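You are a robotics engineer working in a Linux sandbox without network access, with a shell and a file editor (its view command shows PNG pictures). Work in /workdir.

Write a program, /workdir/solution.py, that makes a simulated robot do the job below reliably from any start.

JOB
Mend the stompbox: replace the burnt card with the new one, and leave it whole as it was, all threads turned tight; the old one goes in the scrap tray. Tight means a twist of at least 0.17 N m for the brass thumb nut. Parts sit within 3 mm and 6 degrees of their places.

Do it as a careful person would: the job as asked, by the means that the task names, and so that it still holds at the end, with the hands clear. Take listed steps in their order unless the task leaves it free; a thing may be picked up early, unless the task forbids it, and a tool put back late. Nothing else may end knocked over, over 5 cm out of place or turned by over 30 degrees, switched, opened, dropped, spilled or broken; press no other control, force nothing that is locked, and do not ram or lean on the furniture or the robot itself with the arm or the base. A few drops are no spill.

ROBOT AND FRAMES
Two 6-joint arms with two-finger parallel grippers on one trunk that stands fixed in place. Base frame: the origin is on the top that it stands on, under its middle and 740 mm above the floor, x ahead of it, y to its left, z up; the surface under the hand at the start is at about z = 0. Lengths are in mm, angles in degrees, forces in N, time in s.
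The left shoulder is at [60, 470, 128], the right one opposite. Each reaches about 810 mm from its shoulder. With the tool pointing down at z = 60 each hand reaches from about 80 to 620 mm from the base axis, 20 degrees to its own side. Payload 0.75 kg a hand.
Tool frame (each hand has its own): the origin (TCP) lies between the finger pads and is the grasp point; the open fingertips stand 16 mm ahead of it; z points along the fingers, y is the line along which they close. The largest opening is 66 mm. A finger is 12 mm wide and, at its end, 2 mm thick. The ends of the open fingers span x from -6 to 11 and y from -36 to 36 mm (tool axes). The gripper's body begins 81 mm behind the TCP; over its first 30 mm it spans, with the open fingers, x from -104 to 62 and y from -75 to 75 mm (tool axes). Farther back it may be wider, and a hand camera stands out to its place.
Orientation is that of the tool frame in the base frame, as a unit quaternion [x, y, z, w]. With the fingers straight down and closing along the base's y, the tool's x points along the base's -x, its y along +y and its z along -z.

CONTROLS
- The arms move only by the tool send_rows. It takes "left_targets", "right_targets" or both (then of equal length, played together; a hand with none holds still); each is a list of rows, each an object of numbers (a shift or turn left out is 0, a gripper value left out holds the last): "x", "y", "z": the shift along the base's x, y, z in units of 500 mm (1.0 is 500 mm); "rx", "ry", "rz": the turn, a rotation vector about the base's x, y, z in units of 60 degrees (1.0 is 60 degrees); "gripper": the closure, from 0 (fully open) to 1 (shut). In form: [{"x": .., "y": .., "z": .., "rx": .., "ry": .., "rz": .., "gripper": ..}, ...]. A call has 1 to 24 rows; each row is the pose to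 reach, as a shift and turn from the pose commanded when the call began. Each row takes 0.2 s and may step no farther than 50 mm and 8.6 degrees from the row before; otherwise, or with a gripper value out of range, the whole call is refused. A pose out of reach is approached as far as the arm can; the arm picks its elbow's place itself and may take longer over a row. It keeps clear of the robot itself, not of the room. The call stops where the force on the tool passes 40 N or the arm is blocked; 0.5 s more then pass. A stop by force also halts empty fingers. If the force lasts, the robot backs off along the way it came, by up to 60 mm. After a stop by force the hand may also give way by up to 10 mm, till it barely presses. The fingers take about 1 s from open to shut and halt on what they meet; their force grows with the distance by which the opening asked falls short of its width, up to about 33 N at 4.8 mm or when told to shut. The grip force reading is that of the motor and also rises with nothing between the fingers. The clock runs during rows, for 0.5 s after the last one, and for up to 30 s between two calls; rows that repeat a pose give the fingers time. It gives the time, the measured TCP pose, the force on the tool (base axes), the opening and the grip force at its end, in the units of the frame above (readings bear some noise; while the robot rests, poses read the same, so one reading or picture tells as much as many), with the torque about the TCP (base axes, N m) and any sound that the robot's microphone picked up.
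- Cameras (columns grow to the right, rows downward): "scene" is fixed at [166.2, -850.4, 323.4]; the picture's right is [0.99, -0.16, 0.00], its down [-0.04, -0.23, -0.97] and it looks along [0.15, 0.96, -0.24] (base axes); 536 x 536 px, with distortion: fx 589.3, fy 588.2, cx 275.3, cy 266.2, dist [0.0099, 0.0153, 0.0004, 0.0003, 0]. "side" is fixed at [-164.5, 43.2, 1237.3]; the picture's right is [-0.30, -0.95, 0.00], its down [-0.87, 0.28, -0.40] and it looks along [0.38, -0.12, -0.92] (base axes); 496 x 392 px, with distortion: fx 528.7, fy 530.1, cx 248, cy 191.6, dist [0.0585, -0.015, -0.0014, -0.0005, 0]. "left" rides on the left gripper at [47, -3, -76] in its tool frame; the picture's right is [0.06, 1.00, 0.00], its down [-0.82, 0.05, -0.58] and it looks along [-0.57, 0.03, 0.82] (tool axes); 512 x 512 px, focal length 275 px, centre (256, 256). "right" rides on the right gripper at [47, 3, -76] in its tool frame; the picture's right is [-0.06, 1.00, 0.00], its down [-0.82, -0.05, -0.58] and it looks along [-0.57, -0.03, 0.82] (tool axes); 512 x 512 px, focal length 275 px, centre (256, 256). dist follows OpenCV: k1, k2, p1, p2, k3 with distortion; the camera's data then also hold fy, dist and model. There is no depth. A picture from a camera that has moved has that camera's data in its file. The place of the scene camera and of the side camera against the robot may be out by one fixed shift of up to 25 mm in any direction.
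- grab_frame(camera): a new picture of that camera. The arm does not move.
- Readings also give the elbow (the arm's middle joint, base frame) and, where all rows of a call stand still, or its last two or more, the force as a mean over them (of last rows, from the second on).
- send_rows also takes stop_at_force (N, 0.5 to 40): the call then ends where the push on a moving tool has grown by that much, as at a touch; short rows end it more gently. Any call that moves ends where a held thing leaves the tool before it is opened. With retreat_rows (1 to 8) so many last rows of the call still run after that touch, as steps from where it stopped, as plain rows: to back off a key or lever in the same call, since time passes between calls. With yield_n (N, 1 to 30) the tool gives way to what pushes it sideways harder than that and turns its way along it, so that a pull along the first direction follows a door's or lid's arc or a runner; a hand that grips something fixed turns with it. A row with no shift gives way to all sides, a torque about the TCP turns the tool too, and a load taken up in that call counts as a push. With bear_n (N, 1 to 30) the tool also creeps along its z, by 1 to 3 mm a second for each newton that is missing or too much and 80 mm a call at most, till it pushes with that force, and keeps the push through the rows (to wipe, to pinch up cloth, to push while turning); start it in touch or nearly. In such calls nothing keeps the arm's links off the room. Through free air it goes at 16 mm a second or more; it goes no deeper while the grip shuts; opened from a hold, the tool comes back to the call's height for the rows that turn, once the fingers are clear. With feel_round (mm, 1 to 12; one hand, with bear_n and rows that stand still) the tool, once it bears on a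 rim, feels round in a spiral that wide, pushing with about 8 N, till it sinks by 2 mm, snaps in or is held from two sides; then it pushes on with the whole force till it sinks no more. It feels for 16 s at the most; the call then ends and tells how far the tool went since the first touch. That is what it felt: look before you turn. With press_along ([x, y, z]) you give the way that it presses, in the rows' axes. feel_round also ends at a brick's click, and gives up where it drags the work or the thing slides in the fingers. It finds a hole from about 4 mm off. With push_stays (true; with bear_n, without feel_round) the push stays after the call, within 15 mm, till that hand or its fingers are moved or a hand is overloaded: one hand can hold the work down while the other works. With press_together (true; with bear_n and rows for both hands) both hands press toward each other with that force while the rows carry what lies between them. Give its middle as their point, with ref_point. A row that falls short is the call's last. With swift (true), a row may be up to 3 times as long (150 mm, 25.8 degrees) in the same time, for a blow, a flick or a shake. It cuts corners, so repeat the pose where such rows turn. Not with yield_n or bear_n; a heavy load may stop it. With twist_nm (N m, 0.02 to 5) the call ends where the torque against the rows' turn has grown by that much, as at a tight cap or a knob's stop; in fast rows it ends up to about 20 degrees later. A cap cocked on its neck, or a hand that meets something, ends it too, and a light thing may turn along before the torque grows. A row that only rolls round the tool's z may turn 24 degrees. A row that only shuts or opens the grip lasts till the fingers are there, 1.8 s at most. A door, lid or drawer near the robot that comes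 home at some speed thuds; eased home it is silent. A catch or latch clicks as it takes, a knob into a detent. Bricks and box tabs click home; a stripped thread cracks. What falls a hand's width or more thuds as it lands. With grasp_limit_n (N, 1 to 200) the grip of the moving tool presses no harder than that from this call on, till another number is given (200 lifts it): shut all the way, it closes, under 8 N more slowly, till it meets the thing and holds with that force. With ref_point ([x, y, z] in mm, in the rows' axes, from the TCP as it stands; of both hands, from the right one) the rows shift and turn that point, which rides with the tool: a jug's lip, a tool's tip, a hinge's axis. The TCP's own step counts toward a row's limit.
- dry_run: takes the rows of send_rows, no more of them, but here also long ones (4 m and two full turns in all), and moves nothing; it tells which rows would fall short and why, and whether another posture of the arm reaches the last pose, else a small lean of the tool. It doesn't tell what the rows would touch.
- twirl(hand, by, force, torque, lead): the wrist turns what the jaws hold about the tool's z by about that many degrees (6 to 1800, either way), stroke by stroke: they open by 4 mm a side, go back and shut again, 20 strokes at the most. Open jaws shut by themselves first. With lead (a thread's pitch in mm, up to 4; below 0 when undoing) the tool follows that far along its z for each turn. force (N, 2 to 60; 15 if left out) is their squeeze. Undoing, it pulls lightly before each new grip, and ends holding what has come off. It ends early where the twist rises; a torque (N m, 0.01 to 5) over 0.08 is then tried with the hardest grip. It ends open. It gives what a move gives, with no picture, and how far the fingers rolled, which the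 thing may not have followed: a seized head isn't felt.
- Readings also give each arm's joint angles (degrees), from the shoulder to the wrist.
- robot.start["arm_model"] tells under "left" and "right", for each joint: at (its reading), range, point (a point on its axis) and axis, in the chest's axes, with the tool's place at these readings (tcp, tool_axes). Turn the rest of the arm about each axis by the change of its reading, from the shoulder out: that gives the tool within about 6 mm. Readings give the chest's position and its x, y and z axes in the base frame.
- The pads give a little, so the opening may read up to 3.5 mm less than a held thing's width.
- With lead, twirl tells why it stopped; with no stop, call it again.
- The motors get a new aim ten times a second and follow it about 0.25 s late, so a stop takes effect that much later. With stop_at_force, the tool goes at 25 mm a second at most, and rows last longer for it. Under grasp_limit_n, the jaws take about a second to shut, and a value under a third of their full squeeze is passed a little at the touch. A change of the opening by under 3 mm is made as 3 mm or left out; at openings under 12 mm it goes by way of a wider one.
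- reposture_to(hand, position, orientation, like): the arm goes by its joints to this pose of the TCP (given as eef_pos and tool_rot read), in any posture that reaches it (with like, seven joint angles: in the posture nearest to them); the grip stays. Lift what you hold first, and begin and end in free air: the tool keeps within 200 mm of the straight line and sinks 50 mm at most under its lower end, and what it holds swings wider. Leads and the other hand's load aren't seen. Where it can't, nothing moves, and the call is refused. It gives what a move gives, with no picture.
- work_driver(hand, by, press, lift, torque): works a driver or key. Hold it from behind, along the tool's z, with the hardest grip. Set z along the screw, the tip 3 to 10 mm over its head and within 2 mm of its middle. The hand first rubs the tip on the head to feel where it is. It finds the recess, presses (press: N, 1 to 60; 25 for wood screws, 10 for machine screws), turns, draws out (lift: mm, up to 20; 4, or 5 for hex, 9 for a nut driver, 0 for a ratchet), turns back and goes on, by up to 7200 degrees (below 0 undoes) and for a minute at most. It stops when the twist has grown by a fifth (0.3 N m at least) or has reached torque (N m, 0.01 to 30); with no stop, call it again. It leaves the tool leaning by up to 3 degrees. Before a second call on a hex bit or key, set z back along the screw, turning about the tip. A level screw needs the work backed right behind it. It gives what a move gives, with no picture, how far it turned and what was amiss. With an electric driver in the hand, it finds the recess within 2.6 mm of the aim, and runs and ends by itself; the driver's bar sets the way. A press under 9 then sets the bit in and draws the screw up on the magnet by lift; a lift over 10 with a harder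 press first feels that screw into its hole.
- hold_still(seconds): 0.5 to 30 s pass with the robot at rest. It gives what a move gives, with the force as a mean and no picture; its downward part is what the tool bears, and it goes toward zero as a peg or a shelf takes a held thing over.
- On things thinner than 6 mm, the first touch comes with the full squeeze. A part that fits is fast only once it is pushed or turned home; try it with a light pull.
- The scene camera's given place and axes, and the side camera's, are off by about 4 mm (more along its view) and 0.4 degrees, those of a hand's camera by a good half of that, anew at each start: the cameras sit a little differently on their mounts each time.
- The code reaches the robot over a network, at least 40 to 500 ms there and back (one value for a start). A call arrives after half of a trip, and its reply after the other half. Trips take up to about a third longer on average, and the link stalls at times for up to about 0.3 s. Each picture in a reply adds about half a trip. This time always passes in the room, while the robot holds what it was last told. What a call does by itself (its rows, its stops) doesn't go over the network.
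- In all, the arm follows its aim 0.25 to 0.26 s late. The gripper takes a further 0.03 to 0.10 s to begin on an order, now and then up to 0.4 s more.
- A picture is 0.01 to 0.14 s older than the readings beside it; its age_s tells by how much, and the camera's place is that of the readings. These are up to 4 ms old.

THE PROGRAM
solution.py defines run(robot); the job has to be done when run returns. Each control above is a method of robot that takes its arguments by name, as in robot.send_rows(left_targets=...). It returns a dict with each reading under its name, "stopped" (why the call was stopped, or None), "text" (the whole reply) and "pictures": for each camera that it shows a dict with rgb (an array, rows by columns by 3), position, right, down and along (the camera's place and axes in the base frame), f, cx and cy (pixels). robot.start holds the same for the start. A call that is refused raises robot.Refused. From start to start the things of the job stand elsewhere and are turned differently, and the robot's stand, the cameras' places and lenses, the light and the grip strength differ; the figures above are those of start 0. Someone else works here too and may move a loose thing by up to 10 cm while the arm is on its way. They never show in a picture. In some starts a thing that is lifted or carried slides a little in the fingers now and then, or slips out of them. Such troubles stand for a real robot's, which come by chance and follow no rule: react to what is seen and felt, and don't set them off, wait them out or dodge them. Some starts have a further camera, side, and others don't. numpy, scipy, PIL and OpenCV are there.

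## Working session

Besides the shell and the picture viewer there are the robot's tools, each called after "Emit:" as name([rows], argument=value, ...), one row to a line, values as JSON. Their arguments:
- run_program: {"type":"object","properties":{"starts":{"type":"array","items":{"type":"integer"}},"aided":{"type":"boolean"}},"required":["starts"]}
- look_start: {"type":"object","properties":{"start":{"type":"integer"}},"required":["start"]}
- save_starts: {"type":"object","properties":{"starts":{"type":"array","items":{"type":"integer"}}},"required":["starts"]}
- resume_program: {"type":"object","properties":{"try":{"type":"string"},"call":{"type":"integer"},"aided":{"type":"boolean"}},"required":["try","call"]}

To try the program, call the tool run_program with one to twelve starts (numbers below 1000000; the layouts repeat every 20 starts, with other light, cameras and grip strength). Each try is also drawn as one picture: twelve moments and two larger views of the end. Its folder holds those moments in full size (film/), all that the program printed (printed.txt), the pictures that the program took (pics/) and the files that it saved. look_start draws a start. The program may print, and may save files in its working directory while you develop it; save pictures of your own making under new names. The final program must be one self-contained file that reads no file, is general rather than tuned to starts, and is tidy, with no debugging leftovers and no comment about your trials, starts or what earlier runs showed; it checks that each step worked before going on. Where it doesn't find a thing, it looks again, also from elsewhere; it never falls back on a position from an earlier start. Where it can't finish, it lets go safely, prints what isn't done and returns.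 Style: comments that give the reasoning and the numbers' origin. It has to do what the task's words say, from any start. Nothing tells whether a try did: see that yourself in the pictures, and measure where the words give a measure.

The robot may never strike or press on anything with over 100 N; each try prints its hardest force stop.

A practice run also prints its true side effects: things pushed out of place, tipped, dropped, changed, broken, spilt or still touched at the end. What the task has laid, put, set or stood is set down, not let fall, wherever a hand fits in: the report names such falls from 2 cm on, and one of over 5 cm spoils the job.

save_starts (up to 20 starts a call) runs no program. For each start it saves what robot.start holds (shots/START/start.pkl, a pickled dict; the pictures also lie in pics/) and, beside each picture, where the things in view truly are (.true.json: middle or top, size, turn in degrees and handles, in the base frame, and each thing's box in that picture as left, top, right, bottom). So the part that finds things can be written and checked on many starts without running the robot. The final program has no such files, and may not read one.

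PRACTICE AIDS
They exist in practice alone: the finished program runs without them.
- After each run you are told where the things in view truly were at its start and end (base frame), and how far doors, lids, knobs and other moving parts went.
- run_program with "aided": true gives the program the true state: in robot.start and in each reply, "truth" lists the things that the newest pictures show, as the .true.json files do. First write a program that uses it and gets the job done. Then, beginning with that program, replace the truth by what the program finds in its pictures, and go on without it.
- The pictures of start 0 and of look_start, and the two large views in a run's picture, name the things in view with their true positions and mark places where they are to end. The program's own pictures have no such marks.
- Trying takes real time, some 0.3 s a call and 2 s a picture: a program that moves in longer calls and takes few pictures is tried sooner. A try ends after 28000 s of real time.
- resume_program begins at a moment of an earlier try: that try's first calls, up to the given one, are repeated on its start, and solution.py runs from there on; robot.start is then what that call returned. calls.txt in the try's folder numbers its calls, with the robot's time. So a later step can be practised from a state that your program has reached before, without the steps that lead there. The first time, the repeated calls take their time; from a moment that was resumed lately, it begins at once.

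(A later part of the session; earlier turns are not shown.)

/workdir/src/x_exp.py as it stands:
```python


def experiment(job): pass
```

```bash
cd /workdir; ls; wc -l src/*; cat build.sh; cat src/a_vis.py
```

```text
__pycache__
bak
build.sh
dev
pics
runs
shots
solution.py
src
start0
tmp
  342 src/a_vis.py
  110 src/b_parts.py
  168 src/c_arm.py
  232 src/d_hand.py
  431 src/e_job.py
    3 src/x_exp.py
   44 src/z_dev.py
 1330 total
#!/bin/bash
# build.sh final | build.sh dev [RUN CALL]
cd /workdir
if [ "$1" = final ]; then cat src/[a-e]_*.py | grep -v '#D$' > solution.py
else cat src/[a-e]_*.py src/x_exp.py src/z_dev.py > solution.py
  if [ -n "$2" ]; then echo "REPLAY=('$2',$3)" >> solution.py; else echo "REPLAY=()" >> solution.py; fi
fi
python -m py_compile solution.py && wc -l solution.py
import cv2
import numpy as np
from numpy.linalg import norm
from scipy.ndimage import maximum_filter1d
from scipy.spatial.transform import Rotation


class Setback(Exception):
    """A step didn't work. The hands are cleared, and it is begun again."""


# ---------------------------------------------------------------- poses (4 x 4; mm and degrees)

def pose(xyz=(0, 0, 0), yaw=0.0, turn=None):
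    """A pose from a place and either a yaw or a rotation vector."""
    T = np.eye(4)
    T[:3, :3] = Rotation.from_rotvec((0, 0, yaw) if turn is None else turn, degrees=True).as_matrix()
    T[:3, 3] = xyz
    return T


def inv(T):
    out = np.eye(4)
    out[:3, :3] = T[:3, :3].T
    out[:3, 3] = -T[:3, :3].T @ T[:3, 3]
    return out


def apply(T, points):
    return np.asarray(points, float) @ T[:3, :3].T + T[:3, 3]


def between(A, B):
    """The shift and the turn (a rotation vector), both in base axes, that lead from pose A to pose B."""
    return np.r_[B[:3, 3] - A[:3, 3], Rotation.from_matrix(B[:3, :3] @ A[:3, :3].T).as_rotvec(degrees=True)]


def moved_by(T, change):
    out = pose(turn=change[3:]) @ T
    out[:3, 3] = T[:3, 3] + change[:3]
    return out


def turned(T, turn):
    return moved_by(T, np.r_[0, 0, 0, turn])


def raised(T, by):
    return pose((0, 0, by)) @ T


def yaw_of(T):
    return np.degrees(np.arctan2(T[1, 0] - T[0, 1], T[0, 0] + T[1, 1]))


def righting(T):
    """The turn that brings the z axis of T upright."""
    axis = np.cross(T[:3, 2], [0, 0, 1])
    return np.degrees(np.arctan2(norm(axis), T[2, 2])) * axis / (norm(axis) + 1e-9)


def wrap(angle, period=360.0):
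    return (angle + period / 2) % period - period / 2


DOWN = pose(turn=(0, 180, 0))

# ---------------------------------------------------------------- shapes

# Typical colours of the parts in the hands' pictures. Shiny faces mirror the room, so their colour is unknown.
COLOURS = {
    'table': (125, 121, 107), 'orange': (175, 88, 43), 'black': (42, 38, 34), 'brass': (135, 100, 36),
    'green': (36, 76, 42), 'white': (205, 202, 180), 'wood': (182, 150, 100), 'pale': (150, 143, 130),
    'yellow': (195, 153, 55), 'blue': (42, 66, 105), 'cream': (200, 185, 145), 'plate': (108, 104, 98),
    'shade': (75, 70, 62), 'tarnish': (102, 88, 48), 'burnt': (60, 48, 33), 'singed': (128, 117, 91), 'unknown': (0, 0, 0),
}
NAMES = list(COLOURS)
UNKNOWN = NAMES.index('unknown')


def shade_free(rgb):
    """Log colour as two hue axes and a brightness axis; the last counts little, as shadows change it."""
    axes = np.array([[0.71, -0.71, 0.0], [0.41, 0.41, -0.82], [0.2, 0.2, 0.2]], np.float32)
    return np.log(np.asarray(rgb, np.float32) + 12.0) @ axes.T


PALETTE = shade_free([COLOURS[name] for name in NAMES])


class Solid:
    """A convex body between two level outlines (counter-clockwise), with its faces and edges.

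    Its outline is searched for no farther off than scope (mm), so that it isn't mixed up with a like neighbour.
    """

    def __init__(self, low, high, colour, scope=np.inf):
        low, high = np.asarray(low, float), np.asarray(high, float)
        self.low, self.high, n = low, high, len(low)
        ring, after = np.arange(n), (np.arange(n) + 1) % n
        normals = np.vstack([np.cross(low[after] - low, high - low),
                             np.cross(high[1] - high[0], high[2] - high[1]),
                             -np.cross(low[1] - low[0], low[2] - low[1])])
        self.normals = normals / norm(normals, axis=1, keepdims=True)
        self.offsets = np.sum(self.normals * np.vstack([low, high[:1], low[:1]]), axis=1)
        self.starts = np.vstack([high, low, low])
        self.ends = np.vstack([high[after], low[after], high])
        self.faces = np.c_[np.tile(ring, 3), np.r_[np.full(n, n), np.full(n, n + 1), (ring - 1) % n]]
        self.middle = np.vstack([low, high]).mean(axis=0)
        self.radius = norm(np.vstack([low, high]) - self.middle, axis=1).max()
        self.colour = NAMES.index(colour)
        self.scope = scope


def block(x, y, long, wide, z0, z1, colour, scope=np.inf, bevel=0.0):
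    """A block whose top is smaller than its foot by bevel on every side."""
    corners = np.array([[-1, -1, 0], [1, -1, 0], [1, 1, 0], [-1, 1, 0]])
    half = np.array([long / 2, wide / 2, 0])
    return Solid(corners * half + [x, y, z0], corners * (half - bevel) + [x, y, z1], colour, scope)


def drum(x, y, r0, r1, z0, z1, colour, scope=np.inf):
    """A round body, as a prism of 20 sides that lie as much inside the circle as outside it."""
    a = np.radians(np.arange(0, 360, 18))
    ring = 1.006 * np.c_[np.cos(a), np.sin(a), 0 * a]
    return Solid(r0 * ring + [x, y, z0], r1 * ring + [x, y, z1], colour, scope)


def placed(shape, T, scope=np.inf):
    return [Solid(apply(T, solid.low), apply(T, solid.high), NAMES[solid.colour], min(solid.scope, scope)) for solid in shape]


def cast(shape, eyes, rays, depth, colour):
    """Lower depth and set colour wherever a ray meets a solid of the shape sooner."""
    eyes = np.broadcast_to(eyes, rays.shape)
    length2 = np.sum(rays * rays, axis=1)
    for solid in shape:
        to = solid.middle - eyes
        near = np.flatnonzero(np.sum(to * to, axis=1) - np.sum(rays * to, axis=1) ** 2 / length2 < solid.radius ** 2)
        if len(near):
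            slope = rays[near] @ solid.normals.T
            t = (solid.offsets - eyes[near] @ solid.normals.T) / np.where(np.abs(slope) < 1e-9, 1e-9, slope)
            enter = np.where(slope < 0, t, 0).max(axis=1)
            hit = (enter < np.where(slope >= 0, t, 1e6).min(axis=1)) & (enter < depth[near])
            depth[near[hit]], colour[near[hit]] = enter[hit], solid.colour


def swatches(shape, counts):
    """Spots of the shape as seen from above, so many of each colour; 'table' spots lie within 12 mm round it."""
    corners = np.vstack([solid.starts for solid in shape])
    spots = np.random.default_rng(0).uniform(corners.min(axis=0) - 12, corners.max(axis=0) + 12, (8000, 3))
    spots[:, 2] = 200
    depth, colour = np.full(len(spots), 1e6), np.zeros(len(spots), int)
    cast(shape, spots, np.tile([0.0, 0.0, -1.0], (len(spots), 1)), depth, colour)
    spots[:, 2] = np.where(depth < 1e6, 200 - depth, corners[:, 2].max() / 2)
    return {name: spots[colour == NAMES.index(name)][:count] for name, count in counts.items()}


# ---------------------------------------------------------------- fitting a shape to a picture

class Fit:
    """A fitted pose, the share and number of outline points that found their edge, and the pose's spread."""

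    def __init__(self, T, share=0.0, count=0, spread=(np.inf,) * 6):
        self.T, self.share, self.count, self.spread = T, share, count, np.array(spread)


class View:
    """A picture of a hand's camera. All poses given to it are in the camera's frame.

    front lists what the hand brings into the picture (its fingers and its part), as pairs of shape and pose.
    """

    def __init__(self, picture):
        self.f, self.centre = picture['f'], np.array([picture['cx'], picture['cy']]) - 0.5
        self.size = np.array(picture['rgb'].shape[1::-1])
        self.smooth = cv2.GaussianBlur(picture['rgb'].astype(np.float32), (0, 0), 0.6)
        self.logs, self.likes = shade_free(cv2.GaussianBlur(self.smooth, (0, 0), 1.2)), {}
        self.read = pose(picture['position'])
        u, _, vt = np.linalg.svd(np.array([picture['right'], picture['down'], picture['along']]).T)
        self.read[:3, :3] = u @ vt
        self.front = []

    def pixels(self, points):
        return points[..., :2] / np.maximum(points[..., 2:], 1e-3) * self.f + self.centre

    def within(self, pixels, margin):
        return np.all((pixels > margin) & (pixels < self.size - 1 - margin), axis=-1)

    def sample(self, pixels):
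        x, y = np.moveaxis(pixels.astype(np.float32), -1, 0)
        return cv2.remap(self.smooth, x, y, cv2.INTER_LINEAR, borderMode=cv2.BORDER_REPLICATE)

    def cast(self, pixels, scene):
        """Depth and colour of the nearest solid of the scene at each pixel."""
        rays = np.c_[(pixels - self.centre) / self.f, np.ones(len(pixels))]
        depth, colour = np.full(len(pixels), 1e6), np.zeros(len(pixels), int)
        for shape, T in scene:
            cast(shape, inv(T)[:3, 3], rays @ T[:3, :3], depth, colour)
        return depth, colour

    def clear(self):
        """For each pixel, whether the hand leaves it free; the picture's border counts as hidden."""
        x, y = np.meshgrid(np.arange(4, self.size[0], 8), np.arange(4, self.size[1], 8))
        free = (self.cast(np.c_[x.ravel(), y.ravel()], self.front)[0] > 1e5).reshape(x.shape)
        free = cv2.resize(free.astype(np.float32), tuple(map(int, self.size))) > 0.8
        free[[0, -1]] = free[:, [0, -1]] = False
        return free

    def likeness(self, name):
        """For each pixel, how like that colour it is, from 0 to 1. 'shade' is a grey darker than on both sides."""
        if name not in self.likes and name == 'shade':
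            dip = cv2.morphologyEx(self.logs[..., 2], cv2.MORPH_BLACKHAT, np.ones((25, 25), np.uint8))
            vivid = cv2.dilate(norm((self.logs - PALETTE[0])[..., :2], axis=2), np.ones((15, 15), np.uint8))
            self.likes[name] = cv2.GaussianBlur(np.minimum(dip / 0.12, 1) * (vivid < 0.25), (0, 0), 1.5)
        elif name not in self.likes:
            # The light's cast changes a hue by about 0.05 and a shadow the brightness by up to 0.4;
            # a sheen pales a colour by up to a third of its distance from the table's grey.
            colour = PALETTE[NAMES.index(name)]
            a, b = (colour - PALETTE[0])[:2]
            vivid = np.hypot(a, b)
            axes = np.array([[a, b, 0], [-b, a, 0], [0, 0, vivid]]) / vivid
            spread = [0.12 + 0.25 * vivid, 0.11, 0.22 if name in ('white', 'burnt') else 0.45]
            apart = norm((self.logs - colour) @ axes.T / spread, axis=2)
            self.likes[name] = np.clip(2 - apart, 0, 1)
        return self.likes[name]

    def search(self, spots, T, radius, turn, step):
        """Scores and poses, best first, at which the picture shows the spots' colours, shifting in T's plane.

        The first colour is the part's own: 'table' and 'black' spots may show any other. Bare table scores below 0.
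        """
        free, own = self.clear(), self.likeness(next(iter(spots)))
        votes = {name: np.dstack([0.15 - own if name in ('table', 'black') else self.likeness(name) - 0.45,
                                  np.ones_like(own)]) * free[..., None] for name in spots}
        size = max(norm(points[:, :2], axis=1).max() for points in spots.values())
        shifts = np.mgrid[-radius:radius + 0.1:step, -radius:radius + 0.1:step, 0:1].reshape(3, -1).T @ T[:3, :3].T
        if radius > size:
            shifts = shifts[self.within(self.pixels(T[:3, 3] + shifts), 0)]
        yaws = np.linspace(-turn, turn, 1 + 2 * int(np.ceil(np.radians(turn) * size / step / 1.3)))
        sums = np.zeros((len(yaws), len(shifts), 2))
        for total, yaw in zip(sums, yaws):
            for name, points in spots.items():
                at = self.pixels((apply(T @ pose(yaw=yaw), points) + shifts[:, None]).astype(np.float32))
                at = np.clip(np.rint(at), 0, self.size - 1).astype(int)
                total += votes[name][at[..., 1], at[..., 0]].sum(axis=1)
        found, best = [], sums[..., 0].max(axis=0)
        while len(found) < 3 and best.max(initial=0) > 0:
            k = best.argmax()
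            j = sums[:, k, 0].argmax()
            # The score is the mean over the spots in sight, reckoned as half of them at least.
            found.append((best[k] / max(sums[j, k, 1], sum(map(len, spots.values())) / 2), pose(shifts[k]) @ T @ pose(yaw=yaws[j])))
            best[norm(shifts - shifts[k], axis=1) < size] = 0
        return found

    def outline(self, shape, T, others, reach):
        """Points 3 px apart on the shape's visible outlines, the normal at each and the colour step across it."""
        eye = inv(T)[:3, 3]
        points, along, middles = [np.zeros((0, 3))], [np.zeros((0, 3))], [np.zeros((0, 3))]
        for solid in shape:
            scale = self.f / norm(solid.middle - eye)
            if solid.colour == UNKNOWN or solid.scope * scale < max(reach - 2, 2.5):
                continue
            facing = solid.normals @ eye > solid.offsets
            rim = facing[solid.faces[:, 0]] != facing[solid.faces[:, 1]]
            a, b = solid.starts[rim], solid.ends[rim]
            length = norm(b - a, axis=1)
            count = np.floor(length * scale / 3 + 0.7).astype(int)
            edge = np.repeat(np.arange(len(a)), count)
            share = (np.arange(len(edge)) - np.repeat(np.cumsum(count) - count, count) + 0.5) / count[edge]
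            points.append(a[edge] + share[:, None] * (b - a)[edge])
            along.append((b - a)[edge] / length[edge, None])
            middles.append(np.tile(solid.middle, (len(edge), 1)))
        points, along, middles = np.vstack(points), np.vstack(along), np.vstack(middles)
        seen = apply(T, points)
        at = self.pixels(seen)
        tangent = self.pixels(apply(T, points + 0.1 * along)) - at
        normal = tangent[:, ::-1] * [1, -1] / (norm(tangent, axis=1, keepdims=True) + 1e-9)
        normal *= np.sign(np.sum(normal * (at - self.pixels(apply(T, middles))), axis=1))[:, None]
        keep = self.within(at, 4) & (seen[:, 2] > 20)
        points, seen, at, normal = points[keep], seen[keep], at[keep], normal[keep]
        # Only a plain step counts: one colour for some 1.5 px on either side, and nothing in front.
        probes = np.vstack([at + s * normal for s in (-0.05, -1.2, 0.3, 1.8)])
        depth, colour = (v.reshape(4, -1) for v in self.cast(probes, [(shape, T), *others, *self.front]))
        step = PALETTE[colour[2]] - PALETTE[colour[0]]
        keep = ((np.minimum(depth[0], depth[2]) > seen[:, 2] - 1.5) & (colour[0] == colour[1])
                & (colour[2] == colour[3]) & np.all(colour != UNKNOWN, axis=0) & (norm(step, axis=1) > 0.12))
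        return points[keep], normal[keep], step[keep]

    def edges(self, at, normal, step, reach):
        """How far along its normal each expected edge is found, and how clearly (1: as expected)."""
        s = np.arange(-reach - 2.0, reach + 2.1, 0.5)
        tangent = normal[:, ::-1] * [1, -1]
        line = at[:, None] + s[None, :, None] * normal[:, None]
        rgb = sum(self.sample(line + k * tangent[:, None]) for k in (-1, 0, 1)) / 3
        logs = shade_free(rgb)
        size = norm(step, axis=1)[:, None]
        change = logs[:, 7:-1] - logs[:, 1:-7]
        match = np.einsum('nsk,nk->ns', change, step) / size
        astray = np.sqrt(np.maximum(np.sum(change ** 2, axis=2) - match ** 2, 0))
        clear = (match - 0.6 * astray) / size
        s = s[4:-4]
        best = np.argmax(np.minimum(clear, 0.6 + 0.2 * clear) * (1 - 0.4 * (s / reach) ** 2), axis=1)
        rows = np.arange(len(at))
        # The log picks the edge but shifts it to the dark side; the mean place of the plain change doesn't.
        window = np.clip(best[:, None] + 4 + np.arange(-4, 5), 0, rgb.shape[1] - 1)
        local = rgb[rows[:, None], window]
        rise = np.maximum(np.einsum('nsk,nk->ns', np.diff(local, axis=1), local[:, -1] - local[:, 0]), 0) ** 2
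        return s[best] + rise @ (np.arange(8) * 0.5 - 1.75) / (rise.sum(axis=1) + 1e-9), clear[rows, best]

    def fit(self, shape, T, slack, reaches, pivot, others=()):
        """Move the shape from T till its outlines lie on the picture's edges, searched within each reach (px).

        slack is how far T may be out (mm along and degrees about the shape's axes, at pivot).
        """
        start, moved = T @ pose(pivot), np.zeros(6)
        prior = np.diag(1 / np.square(np.array(slack, float)))
        result = Fit(T)
        for reach in reaches:
            points, normal, step = self.outline(shape, T, others, reach)
            if len(points) < 12:
                result = Fit(T)
                continue
            at = self.pixels(apply(T, points))
            offset, clear = self.edges(at, normal, step, reach)
            found = at + offset[:, None] * normal
            trust = np.clip((clear - 0.12) / 0.3, 0, 1)
            for scale in np.geomspace(reach / 2, max(reach / 8, 0.4), 5):
                seen = apply(T, points)
                miss = np.sum((found - self.pixels(seen)) * normal, axis=1)
                pull = np.c_[normal, -np.sum(normal * seen[:, :2], axis=1) / seen[:, 2]] * self.f / seen[:, 2:]
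                pull = pull @ start[:3, :3]
                lever = (seen - apply(T, pivot)) @ start[:3, :3]
                J = np.c_[pull, np.radians(np.cross(lever, pull))]
                # Neighbours share their errors, so a point counts as 1.5 px of noise.
                weight = trust / (1 + (miss / scale) ** 2) ** 2 / 1.5 ** 2
                H = J.T @ (J * weight[:, None]) + prior
                moved += np.linalg.solve(H, J.T @ (weight * miss) - prior @ moved)
                T = start @ pose(moved[:3], turn=moved[3:]) @ pose(-np.asarray(pivot, float))
            good = (clear > 0.2) & (np.abs(miss) < 1.0)
            result = Fit(T, good.mean(), int(good.sum()), np.sqrt(np.diag(np.linalg.inv(H))))
            result.dbg = (points, normal, found, trust, miss, good)  #D
        return result
```

```bash
cd /workdir; cat src/b_parts.py src/c_arm.py
```

```text
# ---------------------------------------------------------------- the parts (mm, measured in close pictures)

def fingers(opening):
    """The two fingertips in the tool's frame, and a rough bound on the rest of the fingers."""
    rings = np.array([[[-48, 9, -70], [34, 9, -70], [34, 66, -70], [-48, 66, -70]],
                      [[-15.7, 4.2, -24], [15.8, 4.2, -24], [15.8, 24.1, -24], [-15.7, 24.1, -24]],
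                      [[-0.7, 0, 16], [9.1, 0, 16], [9.1, 2.2, 16], [-0.7, 2.2, 16]]]) + [0, opening / 2, 0]
    shape = []
    for side in (-1, 1):
        root, middle, tip = (rings * [1, side, 1])[:, ::side]
        shape += [Solid(root, middle, 'unknown'), Solid(middle, tip, 'black')]
    return shape


# The box's frame lies on the table under its middle, with x along it and y from the footswitch to the cover.
BODY = [block(0, -30.07, 149.8, 65.6, 12, 24.4, 'orange'), block(0, -30.07, 149.8, 65.6, 24.4, 27.4, 'orange', bevel=3),
        block(0, 0, 150, 126, 5, 9, 'plate', 0), block(0, 2.8, 150, 0.4, 9, 20, 'unknown'),
        drum(0, -39, 8, 5, 27, 42, 'unknown')]
SOCKET = []
for sign in (-1, 1):
    BODY += [drum(47.05 * sign, -30.05, 9, 8.4, 27.4, 40, 'black'), drum(56 * sign, 33, 3.3, 3.3, 9, 57, 'unknown'),
             block(47.05 * sign, -26.05, 1.5, 7.3, 40, 40.05, 'white', 2)]
    SOCKET += [block(0, 33 + 7.1 * sign, 57, 2.7, 14.8, 16, 'cream', 2), block(27.1 * sign, 33, 2.7, 11.5, 14.8, 16, 'cream', 2)]
# The gap between body and cover is too dark to show an edge.
GAP = [block(0, 5, 150, 8, 9, 11.5, 'unknown')]

# Each loose part's frame lies under its middle, with the axes that it has on the box.
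COVER = [block(0, 0, 150, 51.8, 1, 37.8, 'orange')] + [drum(x, 0, 4.2, 4.2, 37.8, 38, 'unknown') for x in (-56, 56)]
COVER += [block(x, 0, 2.4, 33.8, 37.8, 38, 'black', 2) for x in range(-24, 25, 8)]
# The nut's knurled side mirrors what it stands on, so it shows against the bench but not against the cover.
NUT = [drum(0, 0, 12.5, 12.5, 4.2, 14.2, 'tarnish', 3), drum(0, 0, 12.5, 12.1, 14.2, 16.5, 'brass')]
NUT_TOP = [drum(0, 0, 12.1, 12.1, 16.4, 16.5, 'brass'), drum(0, 0, 12.5, 12.5, 4.2, 15, 'unknown')]
STUD = [drum(0, 0, 3, 3, 0, 9.2, 'plate'), drum(0, 0, 3, 2.2, 9.2, 10, 'plate'), drum(0, 0, 5, 5, 0, 0.2, 'unknown')]
BOTH_CARDS = [block(0, 2.1, 21.7, 17.7, 9.7, 25.2, 'unknown')]
BOTH_CARDS += [drum(-28.1, y, 3.4, 3.4, 9.7, 16.5, 'blue', 3) for y in (-1.9, 10.2)]
NEW_CARD = BOTH_CARDS + [block(0, 0, 70, 36, 8.1, 9.7, 'green'), block(0, -15.7, 66.4, 3.5, 9.7, 9.75, 'white', 3),
                         block(0, 2.1, 21.7, 17.7, 25.2, 25.3, 'pale', 2), block(0, 2.1, 9.1, 17.9, 25.3, 25.5, 'yellow', 3),
                         drum(28.1, 9.2, 3.5, 3.5, 9.7, 16.1, 'orange', 3)]
BURNT_CARD = BOTH_CARDS + [block(0, 0, 70, 36, 8.1, 9.7, 'burnt'), block(0, -15.7, 66.4, 3.5, 9.7, 9.75, 'singed', 2)]
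BOARD = [block(0, -12, 129.8, 119.8, -9.7, -0.7, 'wood')]
# From above, the tray's rim and inner walls show as a dark band round a plain floor.
TRAY = [block(0, y, 140, 6, 4, 25, 'shade') for y in (-52, 52)] + [block(x, 0, 6, 110, 4, 25, 'shade') for x in (-67, 67)]

SEAT = pose((0, 33, 9))
NUT_SEATS = [pose((x, 33, 47)) for x in (-56, 56)]


class Thing:
    """A part, and its pose as a hand last saw it.

    period is the turn after which it looks the same (0 if round), least the share of its outline that has to be found.
    """

    def __init__(self, name, shape, colours, period=360, least=0.62):
        self.name, self.colours, self.period, self.least = name, colours, period, least
        self.pose, self.sighting, self.astray = None, None, False
        self.reshape(shape)

    def reshape(self, shape):
        self.shape, self.spots = shape, {name: spots for name, spots in swatches(shape, self.colours).items() if len(spots)}
        corners = np.vstack([solid.starts for solid in shape])
        self.low, self.high = corners.min(axis=0), corners.max(axis=0)
        self.pivot = np.r_[(self.low + self.high)[:2] / 2, 0.3 * self.low[2] + 0.7 * self.high[2]]
        self.size = norm((self.high - self.low)[:2]) / 2
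        self.bounds = self.low + np.mgrid[0:1:7j, 0:1:3j, 0:2].reshape(3, -1).T * (self.high - self.low)

    def gaps(self, points):
        """How far these points lie outside the part's footprint."""
        local = apply(inv(self.pose), points)[..., :2]
        beyond = np.maximum(self.low[:2] - local, local - self.high[:2])
        return np.where(beyond.max(axis=-1) > 0, norm(np.maximum(beyond, 0), axis=-1), beyond.max(axis=-1))

    def fit(self, view, T, reaches, slack=(8, 8, 8, 4, 4, 6), others=()):
        # A round top says little about its tilt and nothing about its turn.
        slack = slack if self.period else (*slack[:3], 0.7, 0.7, 0.01)
        return view.fit(self.shape, T, slack, reaches, self.pivot, others)

    def believes(self, fit):
        return fit.share >= self.least and fit.count >= 35 and fit.spread[:2].max() < 1.5

    def find(self, view, T, radius):
        """The fit of the part within radius of T, or None. The nearest and cheapest guesses come first."""
        step = max(1.5, self.size / 30)

        def refined(T):
            return [self.fit(view, near, (12, 8, 5, 3, 2))
                    for _, near in view.search(self.spots, T, 8 * step, 12 * bool(self.period), step)[:1]]

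        fits = [self.fit(view, T, (6, 4, 2))]
        if fits[0].share < 0.85 or not self.believes(fits[0]):
            fits += refined(T)
        if not any(map(self.believes, fits)):
            wide = self.period / 2 if radius > 50 else 15 * bool(self.period)
            for _, place in view.search(self.spots, T, radius, wide, max(4.0, 3 * step)):
                fits += [fit for yaw in range(0, self.period or 1, 90) for fit in refined(place @ pose(yaw=yaw))]
        return max(filter(self.believes, fits), key=lambda fit: fit.share * fit.count, default=None)


class Tray(Thing):
    """Its shiny rim shows no steady edge, so the search's score decides: 0.15 to 0.3 on it, under 0.1 elsewhere."""

    def find(self, view, T, radius):
        for _, place in view.search(self.spots, T, radius, 90, 5)[:1]:
            for score, near in view.search(self.spots, place, 8, 5, 2)[:1]:
                say('tray score %.2f' % score)  #D
                if score > 0.13:
                    return Fit(near)
        return None


# ---------------------------------------------------------------- moving an arm

# How stiff each joint is (N m/rad), from how far it gives under a known push.
STIFFNESS = np.array([43, 265, 227, 10, 117, 10])


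class Arm:
    """One arm, in the poses that its motors read.

    Each joint rests anywhere within a dead band round its command. A move therefore leads each joint by half
    its band and ends with the command in the band's middle, where the joint stops creeping. The middle is
    learnt from where the joints come to rest.
    """

    def __init__(self, robot, side):
        self.robot, self.side = robot, side
        model = robot.start['arm_model'][side]
        self.used = [j for j in range(7) if norm(model['axis'][j]) > 0.5]
        self.axes = np.array([np.array(model['axis'][j]) / norm(model['axis'][j]) for j in self.used])
        self.points = np.array(model['point'])[self.used] + robot.start['chest position']
        self.zero = np.array(model['at'])[self.used]
        self.home, self.heard = self.pose_in(robot.start), ''
        self.note(robot.start)
        self.sense = np.sign(self.axes[5] @ self.home[:3, 2])
        self.shoulder, self.wrist = self.points[1], apply(inv(self.home), self.points[4])
        self.span = norm(self.points[2] - self.points[1]) + norm(self.points[4] - self.points[2])
        self.learnt, self.doubt = np.zeros(6), np.full(6, 0.15 ** 2)
        # Rows count from the last command, which the start doesn't tell; this call sets it.
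        self.aim = self.forward(self.joints + self.band(self.joints)[0])[0]
        self.note(robot.reposture_to(hand=side, position=self.aim[:3, 3].tolist(), like=robot.start[side + '_joint angles'],
                                     orientation=Rotation.from_matrix(self.aim[:3, :3]).as_quat().tolist()))

    def pose_in(self, reply):
        return pose(reply[self.side + '_eef_pos'], turn=Rotation.from_quat(reply[self.side + '_tool_rot']).as_rotvec(degrees=True))

    def note(self, reply):
        self.reply, self.read, self.width = reply, self.pose_in(reply), reply[self.side + '_grip_width']
        self.joints = self.solve(self.read, np.array(reply[self.side + '_joint angles'])[self.used])
        self.heard += str(reply.get('heard', ''))

    def forward(self, joints):
        """The tool's pose at these joint angles, and its change for a degree of each joint."""
        T, axes, points = np.eye(4), [], []
        turns = Rotation.from_rotvec(self.axes * (joints - self.zero)[:, None], degrees=True).as_matrix()
        for axis, point, turn in zip(self.axes, self.points, turns):
            axes.append(T[:3, :3] @ axis)
            points.append(apply(T, point))
            link = np.eye(4)
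            link[:3, :3], link[:3, 3] = turn, point - turn @ point
            T = T @ link
        T = T @ self.home
        return T, np.c_[np.radians(np.cross(axes, T[:3, 3] - points)), axes].T

    def solve(self, T, joints):
        joints = joints.copy()
        for _ in range(40):
            now, J = self.forward(joints)
            step = np.linalg.solve(J.T @ J + 1e-3 * np.eye(6), J.T @ between(now, T))
            joints += step / max(1, np.abs(step).max() / 15)
            if np.abs(step).max() < 0.003:
                break
        return joints

    def spare(self, T):
        """How much farther the arm could stretch its wrist at this pose."""
        return self.span - norm(apply(T, self.wrist) - self.shoulder)

    def roll_at(self, T):
        """About where the last joint stands at this pose, with the tool pointing down."""
        def against_arm(T):
            out = T[:2, 3] - self.shoulder[:2]
            return np.degrees(np.arctan2(out[1], out[0]) - np.arctan2(T[1, 1], T[0, 1]))
        return wrap(self.zero[5] + self.sense * (against_arm(T) - against_arm(self.home)))

    def band(self, joints):
        """Middle and half width of each joint's dead band; the shoulder's grow with the lever of the arm's weight."""
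        lever = abs(np.degrees(self.forward(joints)[1][2, 1]))
        return (self.learnt + [0, -0.0028 * (lever - 50), -0.5, 0, 0, 0],
                np.array([0.17, 0.0016 * lever, 0.42, 0.13, 0.15, 0.22]))

    def give(self, joints, force):
        """How far each joint gives under an upward force on the tool."""
        return np.degrees(np.degrees(self.forward(joints)[1][2]) / 1000 * force / STIFFNESS)

    def bend(self, force):
        """How far the tool gives under an upward force: 0.5 mm a newton with the arm bent, 1.7 stretched."""
        return (self.forward(self.joints)[1] @ self.give(self.joints, force))[2]

    def send(self, aims, grips=(), **options):
        """Play these commanded poses, one a row, with openings by row number. Tells whether all of them ran."""
        for first in range(0, len(aims), 24):
            rows = [dict(zip(('x', 'y', 'z', 'rx', 'ry', 'rz'), map(float, between(self.aim, T) / ([500] * 3 + [60] * 3))))
                    for T in aims[first:first + 24]]
            for k, opening in dict(grips).items():
                if first <= k < first + 24:
                    rows[k - first]['gripper'] = float(np.clip(1 - opening / 66.0, 0, 1))
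            reply = self.robot.send_rows(**{self.side + '_targets': rows}, **options)
            self.note(reply)
            self.aim = aims[first:first + 24][-1]
            if reply['stopped'] or any('out of reach' in key for key in reply):
                say('SHORT', reply['stopped'], {k: v for k, v in reply.items() if 'reach' in k})  #D
                self.aim = self.read.copy()
                return False
        return True

    def spaced(self, aims):
        """These poses, with more between wherever a row would pass the 50 mm or 8.6 degrees allowed."""
        out = [self.aim]
        for T in aims:
            last, change = out[-1], between(out[-1], T)
            count = int(max(norm(change[:3]) / 48, norm(change[3:]) / 8)) + 1
            out += [moved_by(last, change * k / count) for k in range(1, count + 1)]
        return out[1:]

    def path(self, goal, step):
        """Joint angles from here straight to the goal, step mm apart at most; the wrist rolls the way that its stops allow."""
        start, end = self.joints, self.solve(goal, self.joints)
        roll = np.r_[np.zeros(5), wrap(end[5]) - start[5]]
        change = between(self.read, self.forward(np.r_[end[:5], start[5]])[0])
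        count = int(np.ceil(max(norm(change[:3]) / step, (norm(change[3:]) + abs(roll[5])) / 7.0, 1)))
        path = [start]
        for k in range(1, count + 1):
            path.append(self.solve(moved_by(self.read, change * k / count), np.r_[path[-1][:5], start[5]]) + roll * k / count)

    def move(self, goal, step=30.0, opening=None, learn=True):
        path = self.path(goal, step)
        lead, aims = np.zeros(6), []
        for before, joints in zip(path, path[1:]):
            middle, half = self.band(joints)
            lead = np.clip(lead + (joints - before) / 0.12, -1, 1)
            aims.append(self.forward(joints + middle + lead * half)[0])
        aims += [aims[-1]] * 2 + [self.forward(joints + middle)[0]]
        done = self.send(self.spaced(aims), {} if opening is None else {0: opening})
        JL.append((ROBOT[0].k - 1, self.side, path[0], joints, self.joints, lead, self.learnt.copy(), half, between(goal, self.read), learn))  #D
        self.doubt += 0.02 ** 2 + (0.002 * norm(joints - path[0])) ** 2
        if done and learn:
            gain = (np.abs(lead) == 1) * self.doubt / (self.doubt + 0.2 ** 2)
            self.learnt += gain * np.clip(joints - self.joints, -0.5, 0.5)
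            self.doubt *= 1 - gain
        return done

    def bear(self, goals, force):
        """Go through these poses with the joints wound up for a downward push of so many newtons.

        Just aiming lower would also push sideways, as the joints differ in stiffness.
        """
        aims, joints = [], self.joints
        for goal in goals:
            joints = self.solve(goal, joints)
            aims.append(self.forward(joints + self.band(joints)[0] - self.give(joints, force))[0])
        change = between(self.aim, aims[0])
        return self.send(self.spaced([moved_by(self.aim, change * k / 3) for k in (1, 2)] + aims + aims[-1:]))

    def set_opening(self, opening):
        self.send([self.aim], {0: opening})

    def roll(self, by, opening=None, **options):
        """Turn about the tool's own axis, 22 degrees a row, after setting the opening."""
        count = int(np.ceil(abs(by) / 22)) or 1
        aims = [self.aim @ pose(yaw=by * k / count) for k in (*range(count + 1), count)]
        return self.send(aims, {} if opening is None else {0: opening}, **options)

    def twist(self):
        """The torque with which the wrist turns clockwise, its own friction included."""
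        return -np.dot(self.reply[self.side + '_torque'], self.read[:3, 2])
```

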